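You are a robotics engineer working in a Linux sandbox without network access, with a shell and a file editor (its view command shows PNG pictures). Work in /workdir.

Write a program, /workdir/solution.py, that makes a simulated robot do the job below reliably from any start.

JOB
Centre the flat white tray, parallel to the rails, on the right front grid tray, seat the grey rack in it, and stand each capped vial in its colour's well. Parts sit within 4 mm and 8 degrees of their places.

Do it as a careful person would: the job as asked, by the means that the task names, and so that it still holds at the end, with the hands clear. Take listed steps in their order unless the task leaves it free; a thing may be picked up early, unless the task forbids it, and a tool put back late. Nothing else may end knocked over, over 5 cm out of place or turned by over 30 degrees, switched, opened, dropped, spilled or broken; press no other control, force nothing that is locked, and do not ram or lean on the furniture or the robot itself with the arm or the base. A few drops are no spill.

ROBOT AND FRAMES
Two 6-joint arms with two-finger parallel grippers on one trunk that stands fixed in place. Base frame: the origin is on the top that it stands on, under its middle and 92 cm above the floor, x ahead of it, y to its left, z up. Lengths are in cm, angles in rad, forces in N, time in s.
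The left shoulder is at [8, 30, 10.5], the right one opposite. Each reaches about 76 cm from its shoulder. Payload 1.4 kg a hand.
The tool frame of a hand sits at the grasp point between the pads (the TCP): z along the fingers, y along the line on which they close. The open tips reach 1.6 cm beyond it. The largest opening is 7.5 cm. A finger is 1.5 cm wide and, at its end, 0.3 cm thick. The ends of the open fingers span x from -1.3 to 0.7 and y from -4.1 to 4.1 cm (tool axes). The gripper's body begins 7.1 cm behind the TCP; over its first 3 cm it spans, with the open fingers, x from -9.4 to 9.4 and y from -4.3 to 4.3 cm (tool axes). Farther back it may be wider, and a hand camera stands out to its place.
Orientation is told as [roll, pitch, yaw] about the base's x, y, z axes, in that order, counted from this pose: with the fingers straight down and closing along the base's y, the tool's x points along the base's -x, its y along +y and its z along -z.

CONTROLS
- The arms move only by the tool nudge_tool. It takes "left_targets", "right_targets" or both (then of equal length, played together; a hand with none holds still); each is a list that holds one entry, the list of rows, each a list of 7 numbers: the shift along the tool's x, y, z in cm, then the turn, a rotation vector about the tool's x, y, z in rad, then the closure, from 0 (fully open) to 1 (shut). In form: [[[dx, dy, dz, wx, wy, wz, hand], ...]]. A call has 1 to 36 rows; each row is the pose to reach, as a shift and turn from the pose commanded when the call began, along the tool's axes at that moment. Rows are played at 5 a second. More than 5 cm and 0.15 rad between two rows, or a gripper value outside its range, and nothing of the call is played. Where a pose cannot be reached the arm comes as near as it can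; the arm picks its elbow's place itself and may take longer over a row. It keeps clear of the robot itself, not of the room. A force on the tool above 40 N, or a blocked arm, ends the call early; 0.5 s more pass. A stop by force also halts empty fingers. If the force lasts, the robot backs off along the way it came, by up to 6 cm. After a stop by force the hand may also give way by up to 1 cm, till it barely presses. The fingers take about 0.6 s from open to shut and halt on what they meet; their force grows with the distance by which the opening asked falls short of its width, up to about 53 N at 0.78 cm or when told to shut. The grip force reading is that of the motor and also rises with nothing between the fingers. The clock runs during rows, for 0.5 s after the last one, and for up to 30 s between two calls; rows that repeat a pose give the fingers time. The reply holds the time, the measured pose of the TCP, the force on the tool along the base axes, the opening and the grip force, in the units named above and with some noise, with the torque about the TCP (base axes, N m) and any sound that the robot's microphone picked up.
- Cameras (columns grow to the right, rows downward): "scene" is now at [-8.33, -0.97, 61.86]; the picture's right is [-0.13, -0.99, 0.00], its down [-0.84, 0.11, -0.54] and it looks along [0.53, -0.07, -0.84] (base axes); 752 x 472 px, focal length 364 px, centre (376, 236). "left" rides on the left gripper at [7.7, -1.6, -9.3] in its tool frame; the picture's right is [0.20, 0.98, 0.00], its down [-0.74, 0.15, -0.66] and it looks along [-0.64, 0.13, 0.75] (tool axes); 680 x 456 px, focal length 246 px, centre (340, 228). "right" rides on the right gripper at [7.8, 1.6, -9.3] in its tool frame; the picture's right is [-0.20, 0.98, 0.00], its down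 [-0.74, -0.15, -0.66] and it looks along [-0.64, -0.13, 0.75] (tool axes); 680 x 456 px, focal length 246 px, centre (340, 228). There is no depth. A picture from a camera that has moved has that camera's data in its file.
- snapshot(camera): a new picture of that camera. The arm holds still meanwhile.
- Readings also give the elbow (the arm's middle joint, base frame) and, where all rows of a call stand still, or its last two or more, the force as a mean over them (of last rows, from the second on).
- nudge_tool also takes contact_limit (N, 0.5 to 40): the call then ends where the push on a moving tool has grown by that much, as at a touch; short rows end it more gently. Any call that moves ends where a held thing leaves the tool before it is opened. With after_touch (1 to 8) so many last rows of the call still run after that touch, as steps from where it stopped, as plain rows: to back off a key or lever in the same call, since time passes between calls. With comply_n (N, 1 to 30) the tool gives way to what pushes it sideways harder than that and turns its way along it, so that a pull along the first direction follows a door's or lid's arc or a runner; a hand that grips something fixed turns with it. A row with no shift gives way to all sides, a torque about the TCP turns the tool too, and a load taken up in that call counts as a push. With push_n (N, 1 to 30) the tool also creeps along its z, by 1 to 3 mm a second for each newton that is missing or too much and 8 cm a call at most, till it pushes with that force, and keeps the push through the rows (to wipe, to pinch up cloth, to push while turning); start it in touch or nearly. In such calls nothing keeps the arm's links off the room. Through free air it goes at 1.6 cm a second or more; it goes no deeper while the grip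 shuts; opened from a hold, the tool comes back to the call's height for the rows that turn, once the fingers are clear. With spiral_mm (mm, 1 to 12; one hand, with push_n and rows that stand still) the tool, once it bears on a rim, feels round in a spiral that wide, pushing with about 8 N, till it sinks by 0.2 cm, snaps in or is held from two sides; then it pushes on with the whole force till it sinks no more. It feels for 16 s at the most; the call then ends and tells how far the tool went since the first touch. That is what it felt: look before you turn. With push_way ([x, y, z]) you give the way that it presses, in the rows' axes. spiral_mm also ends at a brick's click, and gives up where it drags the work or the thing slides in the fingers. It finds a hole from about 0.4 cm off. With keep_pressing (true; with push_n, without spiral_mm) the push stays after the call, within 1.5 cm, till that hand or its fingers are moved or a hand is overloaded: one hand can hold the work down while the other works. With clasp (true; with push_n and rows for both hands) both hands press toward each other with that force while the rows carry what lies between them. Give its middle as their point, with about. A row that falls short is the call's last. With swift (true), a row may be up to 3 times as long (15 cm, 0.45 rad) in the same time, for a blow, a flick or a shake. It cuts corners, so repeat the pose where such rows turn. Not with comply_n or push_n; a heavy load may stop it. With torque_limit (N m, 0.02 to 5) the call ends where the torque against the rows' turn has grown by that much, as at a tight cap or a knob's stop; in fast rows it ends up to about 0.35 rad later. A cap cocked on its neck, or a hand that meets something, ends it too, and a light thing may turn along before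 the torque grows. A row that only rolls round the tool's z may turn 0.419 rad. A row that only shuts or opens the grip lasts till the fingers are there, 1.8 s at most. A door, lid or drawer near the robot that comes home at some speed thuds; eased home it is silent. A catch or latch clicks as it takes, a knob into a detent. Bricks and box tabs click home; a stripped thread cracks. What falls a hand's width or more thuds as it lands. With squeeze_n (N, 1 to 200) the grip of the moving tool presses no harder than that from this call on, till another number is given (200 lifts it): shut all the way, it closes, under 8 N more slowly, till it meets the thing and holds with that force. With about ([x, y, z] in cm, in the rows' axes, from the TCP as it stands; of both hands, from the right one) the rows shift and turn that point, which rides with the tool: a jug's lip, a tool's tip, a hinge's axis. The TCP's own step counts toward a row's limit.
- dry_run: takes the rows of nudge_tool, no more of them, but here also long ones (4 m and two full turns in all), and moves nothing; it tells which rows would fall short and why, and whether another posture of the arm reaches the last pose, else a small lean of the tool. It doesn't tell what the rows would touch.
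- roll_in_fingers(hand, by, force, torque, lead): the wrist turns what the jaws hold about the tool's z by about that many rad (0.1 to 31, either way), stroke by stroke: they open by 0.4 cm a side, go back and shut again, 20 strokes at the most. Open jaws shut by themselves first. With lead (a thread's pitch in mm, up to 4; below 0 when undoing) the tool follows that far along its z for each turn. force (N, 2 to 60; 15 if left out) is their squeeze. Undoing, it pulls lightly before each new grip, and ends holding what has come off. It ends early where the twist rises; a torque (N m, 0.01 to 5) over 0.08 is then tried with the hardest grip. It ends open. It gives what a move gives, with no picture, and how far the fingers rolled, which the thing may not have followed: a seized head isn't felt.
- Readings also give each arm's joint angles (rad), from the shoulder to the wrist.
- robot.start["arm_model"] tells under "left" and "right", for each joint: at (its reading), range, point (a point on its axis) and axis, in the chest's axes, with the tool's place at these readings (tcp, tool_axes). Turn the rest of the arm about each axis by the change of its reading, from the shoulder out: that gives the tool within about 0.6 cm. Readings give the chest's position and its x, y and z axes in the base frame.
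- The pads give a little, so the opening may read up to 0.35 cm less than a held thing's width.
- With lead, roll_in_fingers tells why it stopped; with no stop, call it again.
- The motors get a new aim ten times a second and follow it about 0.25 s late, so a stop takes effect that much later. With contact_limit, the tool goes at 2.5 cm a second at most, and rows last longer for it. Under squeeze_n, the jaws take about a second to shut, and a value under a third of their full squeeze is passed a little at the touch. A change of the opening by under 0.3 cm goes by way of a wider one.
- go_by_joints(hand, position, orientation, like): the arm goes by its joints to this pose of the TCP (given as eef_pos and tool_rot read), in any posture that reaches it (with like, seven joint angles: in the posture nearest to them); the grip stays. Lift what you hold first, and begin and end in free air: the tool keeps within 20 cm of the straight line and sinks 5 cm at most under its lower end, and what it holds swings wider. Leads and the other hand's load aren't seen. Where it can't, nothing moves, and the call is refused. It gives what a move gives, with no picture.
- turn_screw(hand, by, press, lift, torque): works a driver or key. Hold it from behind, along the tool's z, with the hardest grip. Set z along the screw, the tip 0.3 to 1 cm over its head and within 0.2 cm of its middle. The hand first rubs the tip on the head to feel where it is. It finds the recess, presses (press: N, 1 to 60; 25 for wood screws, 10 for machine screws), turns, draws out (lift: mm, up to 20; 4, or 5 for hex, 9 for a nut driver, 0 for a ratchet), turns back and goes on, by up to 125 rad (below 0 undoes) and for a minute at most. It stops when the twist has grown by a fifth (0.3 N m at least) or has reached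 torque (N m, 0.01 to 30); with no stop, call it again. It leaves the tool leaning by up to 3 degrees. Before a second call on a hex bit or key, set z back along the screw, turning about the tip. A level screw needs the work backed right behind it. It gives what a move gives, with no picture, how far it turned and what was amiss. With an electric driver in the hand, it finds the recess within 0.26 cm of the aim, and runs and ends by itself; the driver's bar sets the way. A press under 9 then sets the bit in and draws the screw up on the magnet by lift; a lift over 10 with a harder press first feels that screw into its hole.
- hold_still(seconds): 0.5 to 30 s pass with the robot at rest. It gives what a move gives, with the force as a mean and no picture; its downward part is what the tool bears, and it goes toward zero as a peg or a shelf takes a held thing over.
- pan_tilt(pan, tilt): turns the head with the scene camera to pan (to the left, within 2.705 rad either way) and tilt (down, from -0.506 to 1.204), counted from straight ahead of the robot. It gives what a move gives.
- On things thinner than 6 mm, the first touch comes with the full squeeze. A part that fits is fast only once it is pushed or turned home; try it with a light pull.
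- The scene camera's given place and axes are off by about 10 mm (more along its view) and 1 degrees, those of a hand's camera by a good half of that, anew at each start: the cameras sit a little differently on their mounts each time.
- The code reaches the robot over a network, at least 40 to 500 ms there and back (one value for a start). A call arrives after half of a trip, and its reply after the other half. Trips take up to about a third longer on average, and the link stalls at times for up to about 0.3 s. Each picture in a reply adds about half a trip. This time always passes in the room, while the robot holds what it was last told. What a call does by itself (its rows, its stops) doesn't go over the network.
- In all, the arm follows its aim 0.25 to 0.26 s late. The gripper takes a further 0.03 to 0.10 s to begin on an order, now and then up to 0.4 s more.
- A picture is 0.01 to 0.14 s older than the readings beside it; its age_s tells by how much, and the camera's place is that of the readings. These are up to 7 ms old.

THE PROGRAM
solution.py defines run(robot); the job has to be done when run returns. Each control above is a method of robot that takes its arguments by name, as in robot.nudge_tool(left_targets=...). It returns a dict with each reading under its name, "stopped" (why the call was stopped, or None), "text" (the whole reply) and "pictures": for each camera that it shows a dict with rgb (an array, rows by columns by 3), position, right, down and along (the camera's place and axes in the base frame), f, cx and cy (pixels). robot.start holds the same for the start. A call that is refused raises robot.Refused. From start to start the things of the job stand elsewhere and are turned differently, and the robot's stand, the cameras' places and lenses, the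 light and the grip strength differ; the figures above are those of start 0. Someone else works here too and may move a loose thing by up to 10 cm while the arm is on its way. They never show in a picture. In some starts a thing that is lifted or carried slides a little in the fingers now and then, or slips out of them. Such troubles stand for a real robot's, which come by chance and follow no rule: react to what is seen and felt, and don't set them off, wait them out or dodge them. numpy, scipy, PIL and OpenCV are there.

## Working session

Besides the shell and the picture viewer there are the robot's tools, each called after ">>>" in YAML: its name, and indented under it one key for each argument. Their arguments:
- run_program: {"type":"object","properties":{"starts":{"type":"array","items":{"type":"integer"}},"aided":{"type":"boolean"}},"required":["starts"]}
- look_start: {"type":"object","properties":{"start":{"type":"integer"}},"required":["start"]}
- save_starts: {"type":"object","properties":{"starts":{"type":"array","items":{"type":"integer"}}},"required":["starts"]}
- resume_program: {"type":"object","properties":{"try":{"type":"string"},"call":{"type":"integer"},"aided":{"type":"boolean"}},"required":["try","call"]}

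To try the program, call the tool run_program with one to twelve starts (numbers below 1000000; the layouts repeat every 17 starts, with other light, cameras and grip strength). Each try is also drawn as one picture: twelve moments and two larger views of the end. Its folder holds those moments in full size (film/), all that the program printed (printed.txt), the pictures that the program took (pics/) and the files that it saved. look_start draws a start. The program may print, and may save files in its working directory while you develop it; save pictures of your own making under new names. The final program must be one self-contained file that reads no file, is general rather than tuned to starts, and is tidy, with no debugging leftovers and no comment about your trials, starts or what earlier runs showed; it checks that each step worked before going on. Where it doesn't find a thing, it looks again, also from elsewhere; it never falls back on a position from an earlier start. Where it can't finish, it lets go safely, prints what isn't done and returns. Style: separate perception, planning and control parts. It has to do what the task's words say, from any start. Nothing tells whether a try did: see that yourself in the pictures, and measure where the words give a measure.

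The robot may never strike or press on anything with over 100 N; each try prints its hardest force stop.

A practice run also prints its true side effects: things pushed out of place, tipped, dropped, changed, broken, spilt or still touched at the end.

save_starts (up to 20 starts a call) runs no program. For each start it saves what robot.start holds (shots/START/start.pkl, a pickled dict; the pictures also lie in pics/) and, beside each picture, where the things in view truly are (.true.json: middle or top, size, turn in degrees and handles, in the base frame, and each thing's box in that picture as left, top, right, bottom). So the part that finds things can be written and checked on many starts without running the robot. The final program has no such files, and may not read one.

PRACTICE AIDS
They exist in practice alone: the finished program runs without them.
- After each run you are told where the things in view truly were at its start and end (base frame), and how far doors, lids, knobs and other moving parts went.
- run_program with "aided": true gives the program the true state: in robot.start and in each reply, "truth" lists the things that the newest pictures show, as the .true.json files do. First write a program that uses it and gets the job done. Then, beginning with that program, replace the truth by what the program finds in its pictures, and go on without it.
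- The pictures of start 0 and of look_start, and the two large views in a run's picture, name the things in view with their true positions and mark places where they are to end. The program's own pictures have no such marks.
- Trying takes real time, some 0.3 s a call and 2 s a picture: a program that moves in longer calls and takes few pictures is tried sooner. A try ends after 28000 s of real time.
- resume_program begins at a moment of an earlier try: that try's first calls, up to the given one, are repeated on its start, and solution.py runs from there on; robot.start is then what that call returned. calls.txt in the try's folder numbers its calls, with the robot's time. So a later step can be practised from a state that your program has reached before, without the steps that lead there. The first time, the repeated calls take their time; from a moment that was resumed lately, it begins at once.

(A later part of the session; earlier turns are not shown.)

>>> run_program:
  starts: [28,27,23,30,32,33]
  aided: true

```text
start 28: the program ran to its end; ended at 2456 s after 1393 calls; force stops 0; side effects: none; picture: runs/019_start28/film.png
truly, at the start (base frame, cm): flat white tray middle [41.3, -47.0, 0.9], turned -90.0 degrees; grey sample rack middle [15.9, -39.3, 1.2], turned -85.0 degrees; green-capped vial middle [10.3, -1.8, 2.6], turned -27.0 degrees; red-capped vial middle [19.3, 7.8, 2.6], turned -119.0 degrees; purple-capped vial middle [20.4, 1.3, 2.6], turned -90.0 degrees; yellow-capped vial middle [8.2, -16.3, 2.6], turned -100.0 degrees; blue-capped vial middle [14.6, -7.4, 2.6], turned -111.0 degrees; orange-capped vial middle [17.3, -16.5, 2.6], turned -128.0 degrees; lane stop peg middle [32.0, 30.5, 0.8], slid to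 0.0 (shut 0.0, open 2.5); central grid tray middle [41.6, -17.6, 1.4], turned -90.0 degrees; glass vial middle [59.3, 29.6, 1.9], turned 135.0 degrees; glass vial middle [59.3, 26.3, 1.9], turned 172.0 degrees; glass vial middle [59.3, 23.1, 1.9], turned -151.0 degrees; glass vial middle [62.9, 29.6, 1.9], turned -3.0 degrees; glass vial middle [62.9, 26.3, 1.9], turned 34.0 degrees; glass vial middle [62.9, 23.1, 1.9], turned 71.0 degrees
truly, at the end (base frame, cm): flat white tray middle [43.7, -33.3, 3.0], turned -134.0 degrees; grey sample rack middle [43.7, -33.8, 3.7], turned -134.0 degrees; green-capped vial middle [9.8, -2.2, 2.6], turned -27.0 degrees; red-capped vial middle [51.3, -26.1, 7.2], turned -122.0 degrees; purple-capped vial middle [20.4, 1.3, 2.6], turned -90.0 degrees; yellow-capped vial middle [15.6, 19.0, 2.6], turned 46.0 degrees; blue-capped vial middle [14.4, -8.5, 2.6], turned -107.0 degrees; orange-capped vial middle [48.3, -29.2, 6.7], turned -33.0 degrees; infeed switch middle [12.8, -67.5, 7.1], turned to 0.0 degrees (shut 0.0, open 60.0); main switch middle [20.2, -67.5, 7.1], turned to 60.0 degrees (shut 0.0, open 60.0); outfeed switch middle [12.8, -76.0, 7.1], turned to 0.0 degrees (shut 0.0, open 60.0); lane stop peg middle [32.0, 30.5, 0.8], slid to 0.0 (shut 0.0, open 2.5); fill button middle [20.2, -76.0, 6.8], slid to -0.0 (shut 0.0, open 0.4); rubber stopper middle [-0.6, -64.1, 0.9], turned -90.0 degrees; rubber stopper middle [0.2, -66.7, 0.9], turned -90.0 degrees; steel dish middle [-2.0, -66.0, 0.9], turned -90.0 degrees
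truly, parts that move: lane stop peg slides from 0 (shut) to 25 (open) mm: 0 at the start, 0 to 0 on the way, 0 at the end; infeed switch turns from 0 (shut) to 60 (open) degrees: 0 at the start, 0 to 0 on the way, 0 at the end; main switch turns from 0 (shut) to 60 (open) degrees: 60 at the start, 60 to 60 on the way, 60 at the end; outfeed switch turns from 0 (shut) to 60 (open) degrees: 0 at the start, 0 to 0 on the way, 0 at the end; fill button slides from 0 (shut) to 4 (open) mm: -0 at the start, -0 to -0 on the way, -0 at the end; turntable switch turns from 0 (shut) to 60 (open) degrees: 0 at the start, 0 to 0 on the way, 0 at the end; reset button slides from 0 (shut) to 4 (open) mm: -0 at the start, -0 to -0 on the way, -0 at the end
206 Setback: the fingers met something on their way down
237 Setback: the right hand fell short of its aim
281 Setback: the right hand fell short of its aim
306 Setback: the right hand fell short of its aim
740 Setback: the right hand fell short of its aim
783 Setback: the right hand fell short of its aim
811 Setback: the right hand fell short of its aim
843 Setback: the right hand fell short of its aim
868 Setback: it was gone when the hand came
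869 Setback: row 1 steps farther than a row can; nothing moved
877 Setback: it was gone when the hand came
878 Setback: row 2 steps farther than a row can; nothing moved
886 Setback: it was gone when the hand came
894 Setback: it was gone when the hand came
895 Setback: row 1 steps farther than a row can; nothing moved
931 Setback: row 9 steps farther than a row can; nothing moved
954 Setback: the right hand fell short of its aim
980 Setback: the right hand fell short of its aim
1006 Setback: the right hand fell short of its aim
1015 Setback: row 1 steps farther than a row can; nothing moved
1060 Setback: row 1 steps farther than a row can; nothing moved
1074 Setback: the right hand fell short of its aim
1089 Setback: the right hand fell short of its aim
1105 Setback: the right hand fell short of its aim
1121 Setback: the right hand fell short of its aim
1137 Setback: the right hand fell short of its aim
1153 Setback: the right hand fell short of its aim
1169 Setback: the right hand fell short of its aim
1184 Setback: the right hand fell short of its aim
1198 Setback: the right hand fell short of its aim
1213 Setback: the right hand fell short of its aim
1227 Setback: the right hand fell short of its aim
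1242 Setback: the right hand fell short of its aim
1258 Setback: the right hand fell short of its aim
1274 Setback: the right hand fell short of its aim
1289 Setback: the right hand fell short of its aim
1305 Setback: the right hand fell short of its aim
1321 Setback: the right hand fell short of its aim
1337 Setback: the right hand fell short of its aim
1353 Setback: the right hand fell short of its aim
1365 Setback: the right hand fell short of its aim
1377 Setback: the right hand fell short of its aim
1389 Setback: the right hand fell short of its aim
1393 Not done: the yellow vial is not in its place.
1393 Not done: the green vial is not in its place.
1393 Not done: the blue vial is not in its place.
1393 Not done: the purple vial is not in its place.

start 27: the program ran to its end; ended at 781 s after 294 calls; force stops 0; side effects: none; picture: runs/019_start27/film.png
truly, at the start (base frame, cm): flat white tray middle [46.3, -22.0, 0.9], turned -90.0 degrees; grey sample rack middle [14.6, -1.1, 1.2], turned -86.0 degrees; red-capped vial middle [15.0, 18.2, 2.6], turned 124.0 degrees; purple-capped vial middle [24.9, 28.4, 2.6], turned -82.0 degrees; yellow-capped vial middle [23.1, 21.8, 2.6], turned -67.0 degrees; blue-capped vial middle [24.4, 3.7, 2.6], turned -67.0 degrees; orange-capped vial middle [24.5, 9.8, 2.6], turned -85.0 degrees; left grid tray middle [46.6, 29.6, 1.4], turned -90.0 degrees; central grid tray middle [46.6, 7.4, 1.4], turned -90.0 degrees; infeed switch middle [17.8, -42.5, 7.1], turned to 0.0 degrees (shut 0.0, open 60.0); fill button middle [25.2, -51.0, 6.8], slid to -0.0 (shut 0.0, open 0.4); lane stop peg middle [37.0, 55.5, 0.8], slid to 0.0 (shut 0.0, open 2.5); outfeed switch middle [17.8, -51.0,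 7.1], turned to 0.0 degrees (shut 0.0, open 60.0); reset button middle [25.2, -59.4, 6.8], slid to -0.0 (shut 0.0, open 0.4); glass vial middle [64.3, 51.3, 1.9], turned 172.0 degrees; glass vial middle [64.3, 54.6, 1.9], turned 135.0 degrees
truly, at the end (base frame, cm): flat white tray middle [46.6, 7.5, 3.7], turned -90.0 degrees; grey sample rack middle [46.5, 7.5, 4.5], turned -89.0 degrees; green-capped vial middle [46.4, 5.3, 6.7], turned 66.0 degrees; red-capped vial middle [46.3, 18.8, 6.7], turned -100.0 degrees; purple-capped vial middle [46.6, -3.7, 6.7], turned -6.0 degrees; yellow-capped vial middle [46.4, 9.8, 6.7], turned -21.0 degrees; blue-capped vial middle [46.6, 0.8, 6.7], turned -7.0 degrees; orange-capped vial middle [46.3, 14.3, 6.7], turned -159.0 degrees; turntable switch middle [17.8, -59.4, 7.1], turned to 0.0 degrees (shut 0.0, open 60.0); outfeed switch middle [17.8, -51.0, 7.1], turned to 0.0 degrees (shut 0.0, open 60.0); light switch middle [17.8, -67.9, 7.1], turned to 60.0 degrees (shut 0.0, open 60.0); reset button middle [25.2, -59.4, 6.8], slid to -0.0 (shut 0.0, open 0.4); emergency stop button middle [25.2, -67.9, 8.8], slid to 0.0 (shut 0.0, open 0.8); fill button middle [25.2, -51.0, 6.8], slid to -0.0 (shut 0.0, open 0.4); infeed switch middle [17.8, -42.5, 7.1], turned to 0.0 degrees (shut 0.0, open 60.0); glass vial middle [6.0, -64.0, 2.4], turned -28.0 degrees
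truly, parts that move: infeed switch turns from 0 (shut) to 60 (open) degrees: 0 at the start, 0 to 0 on the way, 0 at the end; fill button slides from 0 (shut) to 4 (open) mm: -0 at the start, -0 to -0 on the way, -0 at the end; lane stop peg slides from 0 (shut) to 25 (open) mm: 0 at the start, 0 to 0 on the way, 0 at the end; outfeed switch turns from 0 (shut) to 60 (open) degrees: 0 at the start, 0 to 0 on the way, 0 at the end; reset button slides from 0 (shut) to 4 (open) mm: -0 at the start, -0 to -0 on the way, -0 at the end; turntable switch turns from 0 (shut) to 60 (open) degrees: 0 at the start, 0 to 0 on the way, 0 at the end; light switch turns from 0 (shut) to 60 (open) degrees: 60 at the start, 60 to 60 on the way, 60 at the end; emergency stop button slides from 0 (shut) to 8 (open) mm: 0 at the start, 0 to 0 on the way, 0 at the end

start 23: the program ran to its end; ended at 699 s after 301 calls; force stops 0; side effects: none; picture: runs/019_start23/film.png
truly, at the start (base frame, cm): flat white tray middle [46.3, -62.0, 0.9], turned -90.0 degrees; grey sample rack middle [17.7, -47.5, 1.2], turned -73.0 degrees; green-capped vial middle [12.3, -12.2, 2.6], turned 36.0 degrees; red-capped vial middle [26.7, -9.3, 2.6], turned -112.0 degrees; purple-capped vial middle [24.2, -15.1, 2.6], turned -61.0 degrees; yellow-capped vial middle [14.0, -24.9, 2.6], turned -178.0 degrees; blue-capped vial middle [24.5, -20.9, 2.6], turned -94.0 degrees; orange-capped vial middle [18.9, -23.9, 2.6], turned -83.0 degrees; central grid tray middle [46.6, -32.6, 1.4], turned -90.0 degrees; lane stop peg middle [37.0, 15.5, 0.8], slid to 0.0 (shut 0.0, open 2.5); left grid tray middle [46.6, -10.4, 1.4], turned -90.0 degrees; glass vial middle [64.3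, 14.6, 1.9], turned 135.0 degrees; glass vial middle [64.3, 11.3, 1.9], turned 172.0 degrees; glass vial middle [67.9, 14.6, 1.9], turned -3.0 degrees; glass vial middle [64.3, 8.1, 1.9], turned -151.0 degrees; glass vial middle [67.9, 11.3, 1.9], turned 34.0 degrees
truly, at the end (base frame, cm): flat white tray middle [46.6, -32.5, 3.7], turned -90.0 degrees; grey sample rack middle [46.5, -32.5, 4.5], turned -90.0 degrees; green-capped vial middle [46.5, -34.8, 6.7], turned 155.0 degrees; red-capped vial middle [46.4, -21.3, 6.7], turned -112.0 degrees; purple-capped vial middle [46.5, -43.7, 6.7], turned -136.0 degrees; yellow-capped vial middle [46.6, -30.3, 6.7], turned 123.0 degrees; blue-capped vial middle [46.6, -39.3, 6.7], turned -170.0 degrees; orange-capped vial middle [46.6, -25.7, 6.7], turned -116.0 degrees; lane stop peg middle [37.0, 15.5, 0.8], slid to 0.0 (shut 0.0, open 2.5); infeed switch middle [17.8, -82.5, 7.1], turned to 0.0 degrees (shut 0.0, open 60.0); rubber stopper middle [4.4, -79.1, 0.9], turned -90.0 degrees; main switch middle [25.2, -82.5, 7.1], turned to 60.0 degrees (shut 0.0, open 60.0); rubber stopper middle [1.6, -79.1, 0.9], turned -90.0 degrees; rubber stopper middle [5.2, -81.7, 0.9], turned -90.0 degrees; steel dish middle [3.0, -81.0, 0.9], turned -90.0 degrees; rubber stopper middle [0.8, -81.7, 0.9], turned -90.0 degrees
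truly, parts that move: lane stop peg slides from 0 (shut) to 25 (open) mm: 0 at the start, 0 to 0 on the way, 0 at the end; infeed switch turns from 0 (shut) to 60 (open) degrees: 0 at the start, 0 to 0 on the way, 0 at the end; main switch turns from 0 (shut) to 60 (open) degrees: 60 at the start, 60 to 60 on the way, 60 at the end; outfeed switch turns from 0 (shut) to 60 (open) degrees: 0 at the start, 0 to 0 on the way, 0 at the end; turntable switch turns from 0 (shut) to 60 (open) degrees: 0 at the start, 0 to 0 on the way, 0 at the end
109 Setback: the right arm was stopped: stopped in row 17 (right hand): the held thing left the tool; the commanded pose is now the measured one

start 30: the program ran to its end; ended at 806 s after 318 calls; force stops 0; side effects: none; picture: runs/019_start30/film.png
truly, at the start (base frame, cm): flat white tray middle [41.3, -47.0, 0.9], turned -90.0 degrees; grey sample rack middle [17.9, -37.2, 1.2], turned -104.0 degrees; green-capped vial middle [10.3, 11.4, 2.6], turned -139.0 degrees; red-capped vial middle [21.3, 12.5, 2.6], turned -78.0 degrees; purple-capped vial middle [14.9, 1.3, 2.6], turned -2.0 degrees; yellow-capped vial middle [21.7, -3.4, 2.6], turned -70.0 degrees; blue-capped vial middle [10.7, -17.2, 2.6], turned -117.0 degrees; orange-capped vial middle [14.4, -5.0, 2.6], turned -77.0 degrees; lane stop peg middle [32.0, 30.5, 0.8], slid to 0.0 (shut 0.0, open 2.5); central grid tray middle [41.6, -17.6, 1.4], turned -90.0 degrees; glass vial middle [59.3, 29.6, 1.9], turned 135.0 degrees; glass vial middle [59.3, 26.3, 1.9], turned 172.0 degrees; glass vial middle [59.3, 23.1, 1.9], turned -151.0 degrees; glass vial middle [62.9, 29.6, 1.9], turned -3.0 degrees; glass vial middle [62.9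, 26.3, 1.9], turned 34.0 degrees; glass vial middle [62.9, 23.1, 1.9], turned 71.0 degrees
truly, at the end (base frame, cm): flat white tray middle [41.8, -17.5, 3.7], turned -90.0 degrees; grey sample rack middle [41.7, -17.6, 4.5], turned -90.0 degrees; green-capped vial middle [41.7, -19.9, 6.7], turned -64.0 degrees; red-capped vial middle [41.6, -6.3, 6.7], turned -77.0 degrees; purple-capped vial middle [41.7, -28.8, 6.7], turned -138.0 degrees; yellow-capped vial middle [41.7, -15.4, 6.7], turned -159.0 degrees; blue-capped vial middle [41.8, -24.4, 6.7], turned 108.0 degrees; orange-capped vial middle [41.7, -10.9, 6.7], turned -17.0 degrees; infeed switch middle [12.8, -67.5, 7.1], turned to 0.0 degrees (shut 0.0, open 60.0); main switch middle [20.2, -67.5, 7.1], turned to 60.0 degrees (shut 0.0, open 60.0); outfeed switch middle [12.8, -76.0, 7.1], turned to 0.0 degrees (shut 0.0, open 60.0); fill button middle [20.2, -76.0, 6.8], slid to -0.0 (shut 0.0, open 0.4); lane stop peg middle [32.0, 30.5, 0.8], slid to 0.0 (shut 0.0, open 2.5); rubber stopper middle [-0.6, -64.1, 0.9], turned -90.0 degrees; rubber stopper middle [0.2, -66.7, 0.9], turned -90.0 degrees; steel dish middle [-2.0, -66.0, 0.9], turned -90.0 degrees
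truly, parts that move: lane stop peg slides from 0 (shut) to 25 (open) mm: 0 at the start, 0 to 0 on the way, 0 at the end; infeed switch turns from 0 (shut) to 60 (open) degrees: 0 at the start, 0 to 0 on the way, 0 at the end; main switch turns from 0 (shut) to 60 (open) degrees: 60 at the start, 60 to 60 on the way, 60 at the end; outfeed switch turns from 0 (shut) to 60 (open) degrees: 0 at the start, 0 to 0 on the way, 0 at the end; fill button slides from 0 (shut) to 4 (open) mm: -0 at the start, -0 to -0 on the way, -0 at the end; turntable switch turns from 0 (shut) to 60 (open) degrees: 0 at the start, 0 to 0 on the way, 0 at the end

start 32: the program ran to its end; ended at 749 s after 304 calls; force stops 0; side effects: none; picture: runs/019_start32/film.png
truly, at the start (base frame, cm): flat white tray middle [46.3, -62.0, 0.9], turned -90.0 degrees; grey sample rack middle [18.8, -46.3, 1.2], turned -69.0 degrees; green-capped vial middle [9.9, -14.1, 2.6], turned 20.0 degrees; red-capped vial middle [19.8, -2.7, 2.6], turned -119.0 degrees; purple-capped vial middle [20.7, -8.2, 2.6], turned -117.0 degrees; yellow-capped vial middle [15.4, -20.7, 2.6], turned -78.0 degrees; blue-capped vial middle [20.7, -16.9, 2.6], turned -103.0 degrees; orange-capped vial middle [17.1, -25.9, 2.6], turned -100.0 degrees; central grid tray middle [46.6, -32.6, 1.4], turned -90.0 degrees; lane stop peg middle [37.0, 15.5, 0.8], slid to 0.0 (shut 0.0, open 2.5); left grid tray middle [46.6, -10.4, 1.4], turned -90.0 degrees; glass vial middle [64.3, 14.6, 1.9], turned 135.0 degrees; glass vial middle [64.3, 11.3, 1.9], turned 172.0 degrees; glass vial middle [67.9, 14.6, 1.9], turned -3.0 degrees; glass vial middle [64.3, 8.1, 1.9], turned -151.0 degrees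; glass vial middle [67.9, 11.3, 1.9], turned 34.0 degrees
truly, at the end (base frame, cm): flat white tray middle [46.7, -32.7, 3.7], turned -90.0 degrees; grey sample rack middle [46.8, -32.8, 4.5], turned -90.0 degrees; green-capped vial middle [46.7, -35.0, 6.7], turned 154.0 degrees; red-capped vial middle [46.9, -21.6, 6.7], turned -120.0 degrees; purple-capped vial middle [46.7, -43.9, 6.7], turned 168.0 degrees; yellow-capped vial middle [46.8, -30.5, 6.7], turned 71.0 degrees; blue-capped vial middle [46.7, -39.5, 6.7], turned 136.0 degrees; orange-capped vial middle [46.9, -26.0, 6.7], turned -146.0 degrees; lane stop peg middle [37.0, 15.5, 0.8], slid to 0.0 (shut 0.0, open 2.5); infeed switch middle [17.8, -82.5, 7.1], turned to 0.0 degrees (shut 0.0, open 60.0); main switch middle [25.2, -82.5, 7.1], turned to 60.0 degrees (shut 0.0, open 60.0); rubber stopper middle [4.4, -79.1, 0.9], turned -90.0 degrees; rubber stopper middle [1.6, -79.1, 0.9], turned -90.0 degrees; rubber stopper middle [5.2, -81.7, 0.9], turned -90.0 degrees; steel dish middle [3.0, -81.0, 0.9], turned -90.0 degrees; rubber stopper middle [0.8, -81.7, 0.9], turned -90.0 degrees
truly, parts that move: lane stop peg slides from 0 (shut) to 25 (open) mm: 0 at the start, 0 to 0 on the way, 0 at the end; infeed switch turns from 0 (shut) to 60 (open) degrees: 0 at the start, 0 to 0 on the way, 0 at the end; main switch turns from 0 (shut) to 60 (open) degrees: 60 at the start, 60 to 60 on the way, 60 at the end; outfeed switch turns from 0 (shut) to 60 (open) degrees: 0 at the start, 0 to 0 on the way, 0 at the end

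start 33: the program ran to its end; ended at 910 s after 384 calls; force stops 0; side effects: none; picture: runs/019_start33/film.png
truly, at the start (base frame, cm): flat white tray middle [46.3, -22.0, 0.9], turned -90.0 degrees; grey sample rack middle [16.3, -6.1, 1.2], turned -120.0 degrees; red-capped vial middle [23.1, 31.9, 2.6], turned -56.0 degrees; purple-capped vial middle [11.0, 17.0, 2.6], turned -78.0 degrees; yellow-capped vial middle [17.9, 22.6, 2.6], turned -60.0 degrees; blue-capped vial middle [22.9, 20.6, 2.6], turned -154.0 degrees; orange-capped vial middle [19.8, 15.3, 2.6], turned -59.0 degrees; left grid tray middle [46.6, 29.6, 1.4], turned -90.0 degrees; central grid tray middle [46.6, 7.4, 1.4], turned -90.0 degrees; fill button middle [25.2, -51.0, 6.8], slid to -0.0 (shut 0.0, open 0.4); lane stop peg middle [37.0, 55.5, 0.8], slid to 0.0 (shut 0.0, open 2.5); outfeed switch middle [17.8, -51.0, 7.1], turned to 0.0 degrees (shut 0.0, open 60.0); reset button middle [25.2, -59.4, 6.8], slid to -0.0 (shut 0.0, open 0.4); glass vial middle [64.3, 51.3, 1.9], turned 172.0 degrees; glass vial middle [64.3, 54.6, 1.9], turned 135.0 degrees; turntable switch middle [17.8, -59.4, 7.1], turned to 0.0 degrees (shut 0.0, open 60.0)
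truly, at the end (base frame, cm): flat white tray middle [46.6, 7.3, 3.7], turned -90.0 degrees; grey sample rack middle [46.5, 7.4, 4.5], turned -91.0 degrees; green-capped vial middle [46.5, 5.2, 6.7], turned 121.0 degrees; red-capped vial middle [46.5, 18.7, 6.7], turned -12.0 degrees; purple-capped vial middle [46.4, -3.8, 6.7], turned -17.0 degrees; yellow-capped vial middle [46.4, 9.7, 6.7], turned 165.0 degrees; blue-capped vial middle [46.4, 0.6, 6.7], turned -154.0 degrees; orange-capped vial middle [46.5, 14.2, 6.7], turned -180.0 degrees; turntable switch middle [17.8, -59.4, 7.1], turned to 0.0 degrees (shut 0.0, open 60.0); light switch middle [17.8, -67.9, 7.1], turned to 60.0 degrees (shut 0.0, open 60.0); reset button middle [25.2, -59.4, 6.8], slid to -0.0 (shut 0.0, open 0.4); emergency stop button middle [25.2, -67.9, 8.8], slid to 0.0 (shut 0.0, open 0.8); glass vial middle [6.0, -64.0, 2.4], turned -28.0 degrees; glass vial middle [4.0, -58.0, 2.4], turned -65.0 degrees; glass vial middle [6.0, -52.0, 2.4], turned -102.0 degrees; fill button middle [25.2, -51.0, 6.8], slid to -0.0 (shut 0.0, open 0.4)
truly, parts that move: fill button slides from 0 (shut) to 4 (open) mm: -0 at the start, -0 to -0 on the way, -0 at the end; lane stop peg slides from 0 (shut) to 25 (open) mm: 0 at the start, 0 to 0 on the way, 0 at the end; outfeed switch turns from 0 (shut) to 60 (open) degrees: 0 at the start, 0 to 0 on the way, 0 at the end; reset button slides from 0 (shut) to 4 (open) mm: -0 at the start, -0 to -0 on the way, -0 at the end; turntable switch turns from 0 (shut) to 60 (open) degrees: 0 at the start, 0 to 0 on the way, 0 at the end; emergency stop button slides from 0 (shut) to 8 (open) mm: 0 at the start, 0 to 0 on the way, 0 at the end; infeed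 switch turns from 0 (shut) to 60 (open) degrees: 0 at the start, 0 to 0 on the way, 0 at the end; main switch turns from 0 (shut) to 60 (open) degrees: 60 at the start, 60 to 60 on the way, 60 at the end
67 Setback: the right arm was stopped: stopped in row 20 (right hand): the held thing left the tool; the commanded pose is now the measured one
367 Setback: the left hand fell short of its aim
```

```bash
cd /workdir; ls; ls runs | tail -20; wc -l dev/parts/*.py; wc -l runs/019_start28/trace.txt
```

```text
dev
pics
runs
shots
solution.py
start0
016_start0
016_start5
017_start17
017_start22
017_start23
017_start26
017_start27
017_start28
018_start17
018_start22
018_start23
018_start26
018_start27
018_start29
019_start23
019_start27
019_start28
019_start30
019_start32
019_start33
   58 dev/parts/a_head.py
  130 dev/parts/c_geom.py
  181 dev/parts/d_view.py
  105 dev/parts/e_grid.py
  181 dev/parts/f_things.py
  281 dev/parts/g_world.py
   97 dev/parts/h_model.py
  190 dev/parts/i_plan.py
  172 dev/parts/k_arm.py
  290 dev/parts/m_job.py
 1685 total
388 runs/019_start28/trace.txt
```

```bash
cd /workdir; cat dev/parts/k_arm.py dev/parts/m_job.py
```

```text
# ======================================================================================================
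# Control
# ======================================================================================================

class Arm:
    """Moves one arm truly to where it is wanted, though its joints are soft and have friction."""

    FRICTION = np.array([0.006, 0.019, 0.013, 0.015, 0.011, 0.013])
    SETTLING_WAYS = np.array([1, 1, 1, -1, 1, 1])
    ROWS_A_CALL = 36

    def __init__(self, robot, hand):
        self.robot, self.hand = robot, hand
        self.model = ArmModel(robot.start["arm_model"][hand], robot.start["chest position"])
        self.note(robot.start)
        self.aim, self.aim_is_known = self.joints, False
        self.bias = np.zeros(6)
        self.opening = FULL_OPENING
        self.viewfinder = View(robot.start["pictures"][hand])
        self.mount = inverse(self.model.read(self.joints)) @ self.viewfinder.camera
        self.load, self.grip, self.origin = None, None, None

    @property
    def tool(self):
        return self.model.tool(self.joints)

    def note(self, reply):
        """Take in a reply's readings. The tool's pose is read more finely than the joints are."""
        axes = Rotation.from_euler("xyz", reply[f"{self.hand}_tool_rot"]).as_matrix() @ FINGERS_DOWN
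        rough = np.array(reply[f"{self.hand}_joint angles"])[self.model.used]
        self.joints = self.model.joints_reading(pose(reply[f"{self.hand}_eef_pos"], axes), rough)
        self.width = reply[f"{self.hand}_width"]

    def look(self):
        return self.set_in_station(View(self.robot.snapshot(camera=self.hand)["pictures"][self.hand]), self.joints)

    def set_in_station(self, view, joints):
        """Give a view of this hand its true camera pose, and mark what the gripper covers."""
        tool = self.model.tool(joints)
        view.camera = tool @ self.mount
        view.set_gripper([apply(tool, hull) for hull in gripper_hulls(self.width)])
        return view

    def would_show(self, joints, points):
        return self.set_in_station(self.viewfinder, joints).shows(points)

    def calibrated_by(self, looks, station):
        """Learn the camera's mount and the arm's errors from (view, joints). Tells whether enough of them agree."""
        mount = find_mount([view for view, _ in looks], self.mount)
        if mount is None:
            return False
        self.mount = mount
        for spread in (loose(3, 0.08), loose(0.4, 0.015)):
            seen = [(joints, station.sighting(self.set_in_station(view, joints), mount, spread)) for view, joints in looks]
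            sightings = [(joints, *sighting) for joints, sighting in seen if sighting]
            if len(sightings) < 3:
                return False
            left = self.model.learn(sightings)
        return (left < 5).sum() > 4

    def rows(self, aims):
        """The rows that lead from the present aim through these joint angles; their turn may pass half a circle."""
        start, rows, before = inverse(self.model.read(self.aim)), [], np.zeros(3)
        for aim in aims:
            change = change_between(np.eye(4), start @ self.model.read(aim))
            before = min(change[3:], change[3:] - 2 * np.pi * unit(change[3:]), key=lambda way: length(way - before))
            rows.append(np.r_[change[:3], before, 1 - self.opening / FULL_OPENING].tolist())
        return rows

    def play(self, aims, **options):
        """Aim the motors at these joint angles, one after the other."""
        aims, steps = list(np.clip(aims, *self.model.stops)), []
        for before, after in zip([self.aim] + aims, aims):
            steps += list(np.linspace(before, after, 2 + int(gap(*map(self.model.read, (before, after)), 33) / 4.6))[1:])
        while steps:
            rows = list(itertools.takewhile(lambda row: length(row[3:6]) < 2.9, self.rows(steps[:self.ROWS_A_CALL])))
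            self.aim, steps = steps[len(rows) - 1], steps[len(rows):]
            reply = self.robot.nudge_tool(**{f"{self.hand}_targets": [rows]}, **options)
            self.note(reply)
            if reply["stopped"]:
                self.aim, self.aim_is_known = self.joints, False
                raise Trouble(f"the {self.hand} arm was stopped: {reply['stopped']}")

    def follow(self, path, settling=False):
        """Lead the joints along a path, aiming beyond it by what friction holds each of them back; then aim at
        the middle of that play, so that the arm stands still. Settling, they back off at the end and all come in
        from the same sides, which repeats well, and what they miss by is allowed for from then on."""
        at, ways, aims, end = self.joints, np.zeros(6), [], path[-1] + self.bias
        for joints in path:
            turning = abs(joints - at) > 0.002
            ways, at = np.where(turning, np.sign(joints - at), ways), np.where(turning, joints, at)
            aims.append(joints + self.bias + ways * self.FRICTION)
        if settling:
            aims[-1:] = [end - self.SETTLING_WAYS * (1.4 * self.FRICTION + 0.006)] * 2
            aims += [end + self.SETTLING_WAYS * (self.FRICTION - left) for left in (0.0056, 0.0028, 0.0008, 0)]
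        self.play(aims + [aims[-1], end])
        if settling:
            self.bias = np.clip(self.bias + 0.85 * (path[-1] - self.joints), -0.05, 0.05)

    def reach(self, tool, tolerance):
        """Go straight to a pose in free air, and settle there until within tolerance sideways."""
        path = line(self.model, self.joints, tool)
        for _ in range(5):
            self.follow(path, settling=True)
            path = path[-1:]
            if length(change_between(self.tool, tool) * (1, 1, 0.3, 3, 3, 3)) < tolerance:
                return
        if gap(self.tool, tool) > 0.6:
            raise Trouble(f"the {self.hand} hand fell short of its aim")

    def lower(self, tool, step=0.4):
        """Go gently down to a pose, aiming a little deeper where the tool lags. Tells whether it got there."""
        path, deeper = line(self.model, self.joints, tool, step), 0.0
        for _ in range(3):
            self.follow(path)
            lag = self.tool[2, 3] - tool[2, 3]
            if lag < 0.25:
                break
            deeper += min(0.8 * lag, 0.4)
            path = [self.model.nearest_joints(raised(tool, -deeper), path[-1])]
        return lag < 0.4

    def feel_down(self):
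        """Go down until something is touched, to the bench at the most."""
        path = line(self.model, self.joints, at_height(self.tool, 2.0), 0.5)
        with contextlib.suppress(Trouble):
            self.play([joints + self.bias for joints in path], contact_limit=10)

    def lift(self, height, step=0.8):
        self.follow(line(self.model, self.joints, raised(self.tool, height), step))

    def may_take(self, joints):
        """Whether the robot, which keeps clear of itself, would let the arm into this posture."""
        above = self.model.nearest_joints(raised(self.model.tool(joints), 8), joints)
        rows = self.rows([*np.linspace(self.aim, above, 9)[1:], (above + joints) / 2, joints])
        return not any("fall short" in key for key in self.robot.dry_run(**{f"{self.hand}_targets": [rows]}))

    def set_opening(self, opening, **options):
        self.opening = opening
        self.play([self.aim] * 3, **options)

    def grasp(self, thing, point):
        """Shut the fingers, which centres this point of the thing between them."""
        self.set_opening(0, squeeze_n=HANDLING[type(thing)].squeeze)
        held = inverse(self.tool) @ thing.pose
        held[1, 3] -= apply(held, point)[1]
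        self.load, self.grip, self.origin = thing, inverse(held), thing.pose

    def holds(self):
        least, most = HANDLING[type(self.load)].widths if self.load else (0, 0)
        return least < self.width < most

    def release(self):
        """Stop pressing, open the fingers and rise clear of the load."""
        thing, handling = self.load, HANDLING[type(self.load)]
        self.bias = np.zeros(6)
        self.play([self.joints] * 2)
        thing.pose, self.load = self.tool @ inverse(self.grip), None
        self.set_opening(handling.leaving)
        self.lift(handling.rise + 0.5)

    def renew_aim(self):
        """After a stop the motors' aim is not known; in free air it can be set anew."""
        if not self.aim_is_known:
            self.aim, read = self.joints, self.model.read(self.joints)
            self.note(self.robot.go_by_joints(
                hand=self.hand, position=read[:3, 3].tolist(),
                orientation=Rotation.from_matrix(read[:3, :3] @ FINGERS_DOWN).as_euler("xyz").tolist(),
                like=np.insert(self.aim, np.flatnonzero(~self.model.used), 0).tolist()))
            self.aim_is_known = True


# ======================================================================================================
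# The job's steps
# ======================================================================================================

class Job:
    HEAD_TILT = 0.98
    MOST_TRIES = 10
    FEELING_WAYS = [(0, 0), (0, 0), (0.18, 0), (-0.18, 0), (0, 0.18), (0, -0.18)]

    def __init__(self, robot):
        self.robot, self.station = robot, Station()
        self.left, self.right = self.arms = Arm(robot, "left"), Arm(robot, "right")
        self.working_arms = []
        self.parking = {self.left: parking_posture(0), self.right: parking_posture(1)}
        self.pan = robot.start["head pan, tilt"][0]
        self.scene_frame = np.eye(4)
        self.fixtures = []

    # --- Getting about ---

    def solids(self, *left_out):
        return self.fixtures + [thing.solid() for thing in self.station.known(*left_out)]

    def solids_around(self, thing, where):
        """What the hand has to keep clear of with a thing at this pose. Its place leaves room for the fingers."""
        return self.solids(thing, *(thing.supports() if gap(where, thing.goal(), 0) < 2 else []))

    def travel(self, arm, joints, settling=True):
        points = hand_cloud(arm.opening)
        if arm.load:
            points = np.r_[points, apply(inverse(arm.grip), cloud([arm.load.corners()], 12))]
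        arm.renew_aim()
        arm.follow(route(arm.model, arm.joints, joints, points, self.solids(arm.load)), settling)

    def park(self, *left_out):
        for arm in self.arms:
            if arm not in left_out and abs(arm.joints - self.parking[arm]).max() > 0.1:
                self.travel(arm, self.parking[arm], settling=False)

    def bring(self, arm, joints):
        """Bring one arm into a posture, with the other one out of its way."""
        self.park(arm)
        self.travel(arm, joints)

    # --- Looking ---

    def scene(self, aside=0.0, up=0.0):
        self.park()
        self.robot.pan_tilt(pan=self.pan + aside, tilt=self.HEAD_TILT - up)
        view = View(self.robot.snapshot(camera="scene")["pictures"]["scene"])
        view.camera = self.scene_frame @ view.camera
        return view

    def overview(self, points):
        """A hand camera's view from above of these points, or None where no arm gets there."""
        points, middle = np.array(points, float), np.mean(points, 0)
        for arm in sorted(self.working_arms, key=lambda arm: length(arm.tool[:3, 3] - middle)):
            postures = overview_postures(arm.model, middle, self.solids())
            for joints in sorted(postures, key=lambda joints: -arm.would_show(joints, points).sum()):
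                self.park(arm)
                if arm.may_take(joints):
                    arm.opening = FULL_OPENING
                    self.travel(arm, joints)
                    return arm.look()
        return None

    def search(self, thing):
        """Look for a thing from one place after another: where it was last, by the head, over the bench and rails."""
        lookouts = [(self.scene, aside) for aside in (0, 0.4, -0.4)]
        lookouts += [(self.overview, [(x, y, 0)]) for y in (-15, 5, -35, 25, 45) for x in (-28, -2)]
        if thing.tries:
            lookouts.insert(thing.tries % 3 == 0, (self.overview, apply(thing.pose, thing.corners())))
        for view in filter(None, (look(where) for look, where in lookouts)):
            self.station.survey(view)
            if not thing.lost:
                return
        thing.tries += 3
        raise Trouble(f"the {thing.name} is nowhere to be seen")

    def find_station(self):
        for aside, up in itertools.product((0, 0.4, -0.4), (0, 0.2)):
            frame = self.station.found_in(self.scene(aside, up))
            if frame is not None:
                break
        else:
            raise Trouble("the grid trays are nowhere to be seen")
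        self.scene_frame, robot = frame, flat_pose(*frame[:2, 3], 0, yaw_of(frame))
        self.fixtures = fixtures(robot, [arm.model.points[0] for arm in self.arms], self.station.grids)
        for arm in self.arms:
            arm.model.robot = robot
            self.parking[arm] = widest_parking(arm.model, self.fixtures)

    def calibrate(self, arm):
        """Learn where the hand and its camera truly are, by looking at the grid trays in several postures."""
        looks = []
        for joints in calibration_postures(arm.model, self.station.grids, self.solids(), 9):
            if self.attempt(self.bring, arm, joints):
                looks.append((arm.look(), arm.joints))
        if len(looks) > 4 and arm.calibrated_by(looks, self.station):
            self.working_arms.append(arm)
        else:
            raise Trouble(f"the {arm.hand} arm could not be calibrated")

    def inspect(self, latest):
        """Measure from above whether the latest thing and those placed before it sit in their places."""
        tray = self.station.tray
        view = self.overview(apply(tray.goal(), tray.corners()))
        if not (view and self.station.ties(view)):
            view = self.scene()
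            if not self.station.ties(view):
                raise Trouble("the grid tray was not seen")
        for thing in self.station.things:
            if view.shows(apply(thing.pose, thing.corners())).mean() > 0.7 if thing.placed else thing is latest:
                self.station.judge(view, thing)

    # --- Choosing a move ---

    def plan_move(self, thing, start, goal):
        """The best plan whose postures the robot allows, or None."""
        solids = functools.partial(self.solids_around, thing)
        for plan in plan_moves(self.working_arms, thing, start, solids(start), goal, solids(goal))[:30]:
            self.park(plan.arm)
            if all(plan.arm.may_take(plan.arm.model.nearest_joints(end @ plan.grip)) for end in (plan.start, plan.goal)):
                return plan
        return None

    def plan_setting_aside(self, thing):
        """A move to a free spot of the bench from which the thing can later be brought to its place."""
        for spot in free_spots(thing, self.right.model.robot[1, 3], self.solids(thing)):
            plan = self.plan_move(thing, thing.pose, spot)
            if plan and self.plan_move(thing, spot, thing.goal()):
                return plan
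        raise Trouble("no hand can take it from where it is")

    # --- Picking up ---

    def approach(self, arm, thing, grip):
        """Bring the open fingers around a thing, looking again on the way down."""
        handling, expected = HANDLING[type(thing)], thing.pose
        arm.opening = handling.taking
        self.bring(arm, arm.model.nearest_joints(raised(expected @ grip, handling.rise + 4)))
        view = arm.look()
        if not self.station.locate(view, thing, 12):
            raise Trouble("it was gone when the hand came")
        if self.station.notices_moves(view, thing) or thing.shift_from(expected) > 2:
            raise Trouble("things had moved when the hand came")
        thing.pose = thing.alike(expected)
        arm.reach(raised(thing.pose @ grip, handling.rise), 0.12)
        self.look_closely(arm, thing)
        if not arm.lower(thing.pose @ grip, 0.6):
            raise Trouble("the fingers met something on their way down")
        view = self.look_closely(arm, thing)
        if thing is self.station.tray and thing.shift_from(thing.goal()) < 3 and thing.shift_from(expected) < 0.8:
            thing.pose[1, 3] = (self.station.pose_in(view) @ expected)[1, 3]

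    def look_closely(self, arm, thing):
        view = arm.look()
        if not self.station.track(view, thing, thing.close_spread):
            raise Trouble("it was lost from sight")
        return view

    def pick(self, arm, thing, grip):
        thing.placed = False
        thing.failed_grips.append(grip)
        self.approach(arm, thing, grip)
        arm.grasp(thing, grip[:3, 3])
        self.check_grip(arm)
        thing.failed_grips.pop()
        lifted = raised(arm.tool, 3)
        arm.lift(3)
        arm.reach(lifted, 0.3)
        self.check_grip(arm)

    def check_grip(self, arm):
        """See whether and how the fingers still hold their load. Returns the view."""
        if not arm.holds():
            raise Trouble("it is not between the fingers")
        view = arm.look()
        self.station.follow_held(view, arm.load, arm.tool, arm.load.grip_at_width(arm.grip, arm.width))
        arm.grip = inverse(arm.load.pose) @ arm.tool
        return view

    # --- Putting down ---

    def carry(self, arm, goal, height):
        """Carry the load above a goal, anew if it slides on the way. Returns the spin with which it arrives."""
        handling, solids = HANDLING[type(arm.load)], self.solids_around(arm.load, goal)
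        for _ in range(4):
            grip = arm.grip
            spin = next((spin for _, spin in leaving_spins(arm.model, handling, goal, grip, solids)
                         if arm.may_take(arm.model.nearest_joints(goal @ spin @ grip))), None)
            if spin is None:
                break
            self.bring(arm, arm.model.nearest_joints(raised(goal @ spin @ grip, height)))
            self.check_grip(arm)
            if gap(grip, arm.grip) < 0.8:
                return spin
        raise Trouble("it cannot be put down as it is held")

    def set_down(self, arm, spot):
        goal = spot @ self.carry(arm, spot, 2.5)
        arm.reach(raised(goal @ arm.grip, 0.8), 0.2)
        self.check_grip(arm)
        arm.lower(raised(goal @ arm.grip, -0.2))
        arm.release()

    def seat(self, arm):
        """Line the load up with its place, lower it in and let go. Where it catches, feel a little to each side."""
        thing, depth = arm.load, HANDLING[type(arm.load)].depth
        spin = self.carry(arm, thing.goal(), depth + 2.5)
        for aside in self.FEELING_WAYS:
            for tolerance in (0.15, 0.08):
                goal = self.station.goal_in(self.check_grip(arm), thing) @ spin
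                tool = goal @ arm.grip @ pose((*aside, 0))
                arm.reach(raised(tool, depth + 0.6), tolerance)
            if arm.lower(raised(tool, max(depth - 0.9, 0))):
                arm.lower(raised(tool, -0.2))
                arm.release()
                thing.seatings += 1
                return
            arm.lift(1.5)
        raise Trouble("it would not go into its place")

    # --- The job as a whole ---

    def recover(self, arm):
        """After a trouble, put back what the hand still holds, and get the fingers clear."""
        if arm.holds():
            with contextlib.suppress(Trouble, self.robot.Refused):
                arm.lift(2)
                self.set_down(arm, arm.origin)
        if arm.holds():
            arm.feel_down()
            arm.release()
        elif arm.load:
            arm.load.pose, arm.load = at_height(arm.tool @ inverse(arm.grip), GRID_TOP / 2), None
        if arm.tool[2, 3] < 12:
            arm.set_opening(min(max(arm.opening, arm.width + 1), FULL_OPENING))
            arm.lift(4)

    def attempt(self, step, *arguments):
        """Take a step, and tell whether it went through."""
        try:
            step(*arguments)
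            return True
        except (Trouble, self.robot.Refused) as trouble:
            print(f"Setback: {trouble}")
        for arm in self.arms:
            with contextlib.suppress(Trouble, self.robot.Refused):
                self.recover(arm)
        return False

    def handle(self, thing):
        """Bring a thing to its place; where that cannot be done in one move or is not due yet, to a free spot."""
        if thing.is_due() and thing.sits():
            self.inspect(thing)
            return
        placing = thing.is_due() and self.plan_move(thing, thing.pose, thing.goal())
        plan = placing or self.plan_setting_aside(thing)
        self.pick(plan.arm, thing, plan.grip)
        if not placing:
            self.set_down(plan.arm, plan.goal)
            return
        self.seat(plan.arm)
        if thing in self.station.vials:
            self.station.judge_in_rack(plan.arm.look(), thing)
        if thing not in self.station.vials or not self.station.unplaced():
            self.inspect(thing)

    def do(self):
        if not self.attempt(self.find_station):
            return
        for arm in 2 * self.arms:
            if arm not in self.working_arms:
                self.attempt(self.calibrate, arm)
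        while thing := self.station.next_thing(self.MOST_TRIES):
            if thing.lost:
                self.attempt(self.search, thing)
            else:
                thing.tries += 1
                if not self.attempt(self.handle, thing):
                    thing.lost, thing.placed = True, False


def run(robot):
    job = Job(robot)
    job.do()
    job.attempt(job.park)
    for thing in job.station.unplaced():
        print(f"Not done: the {thing.name} is not in its place.")
```

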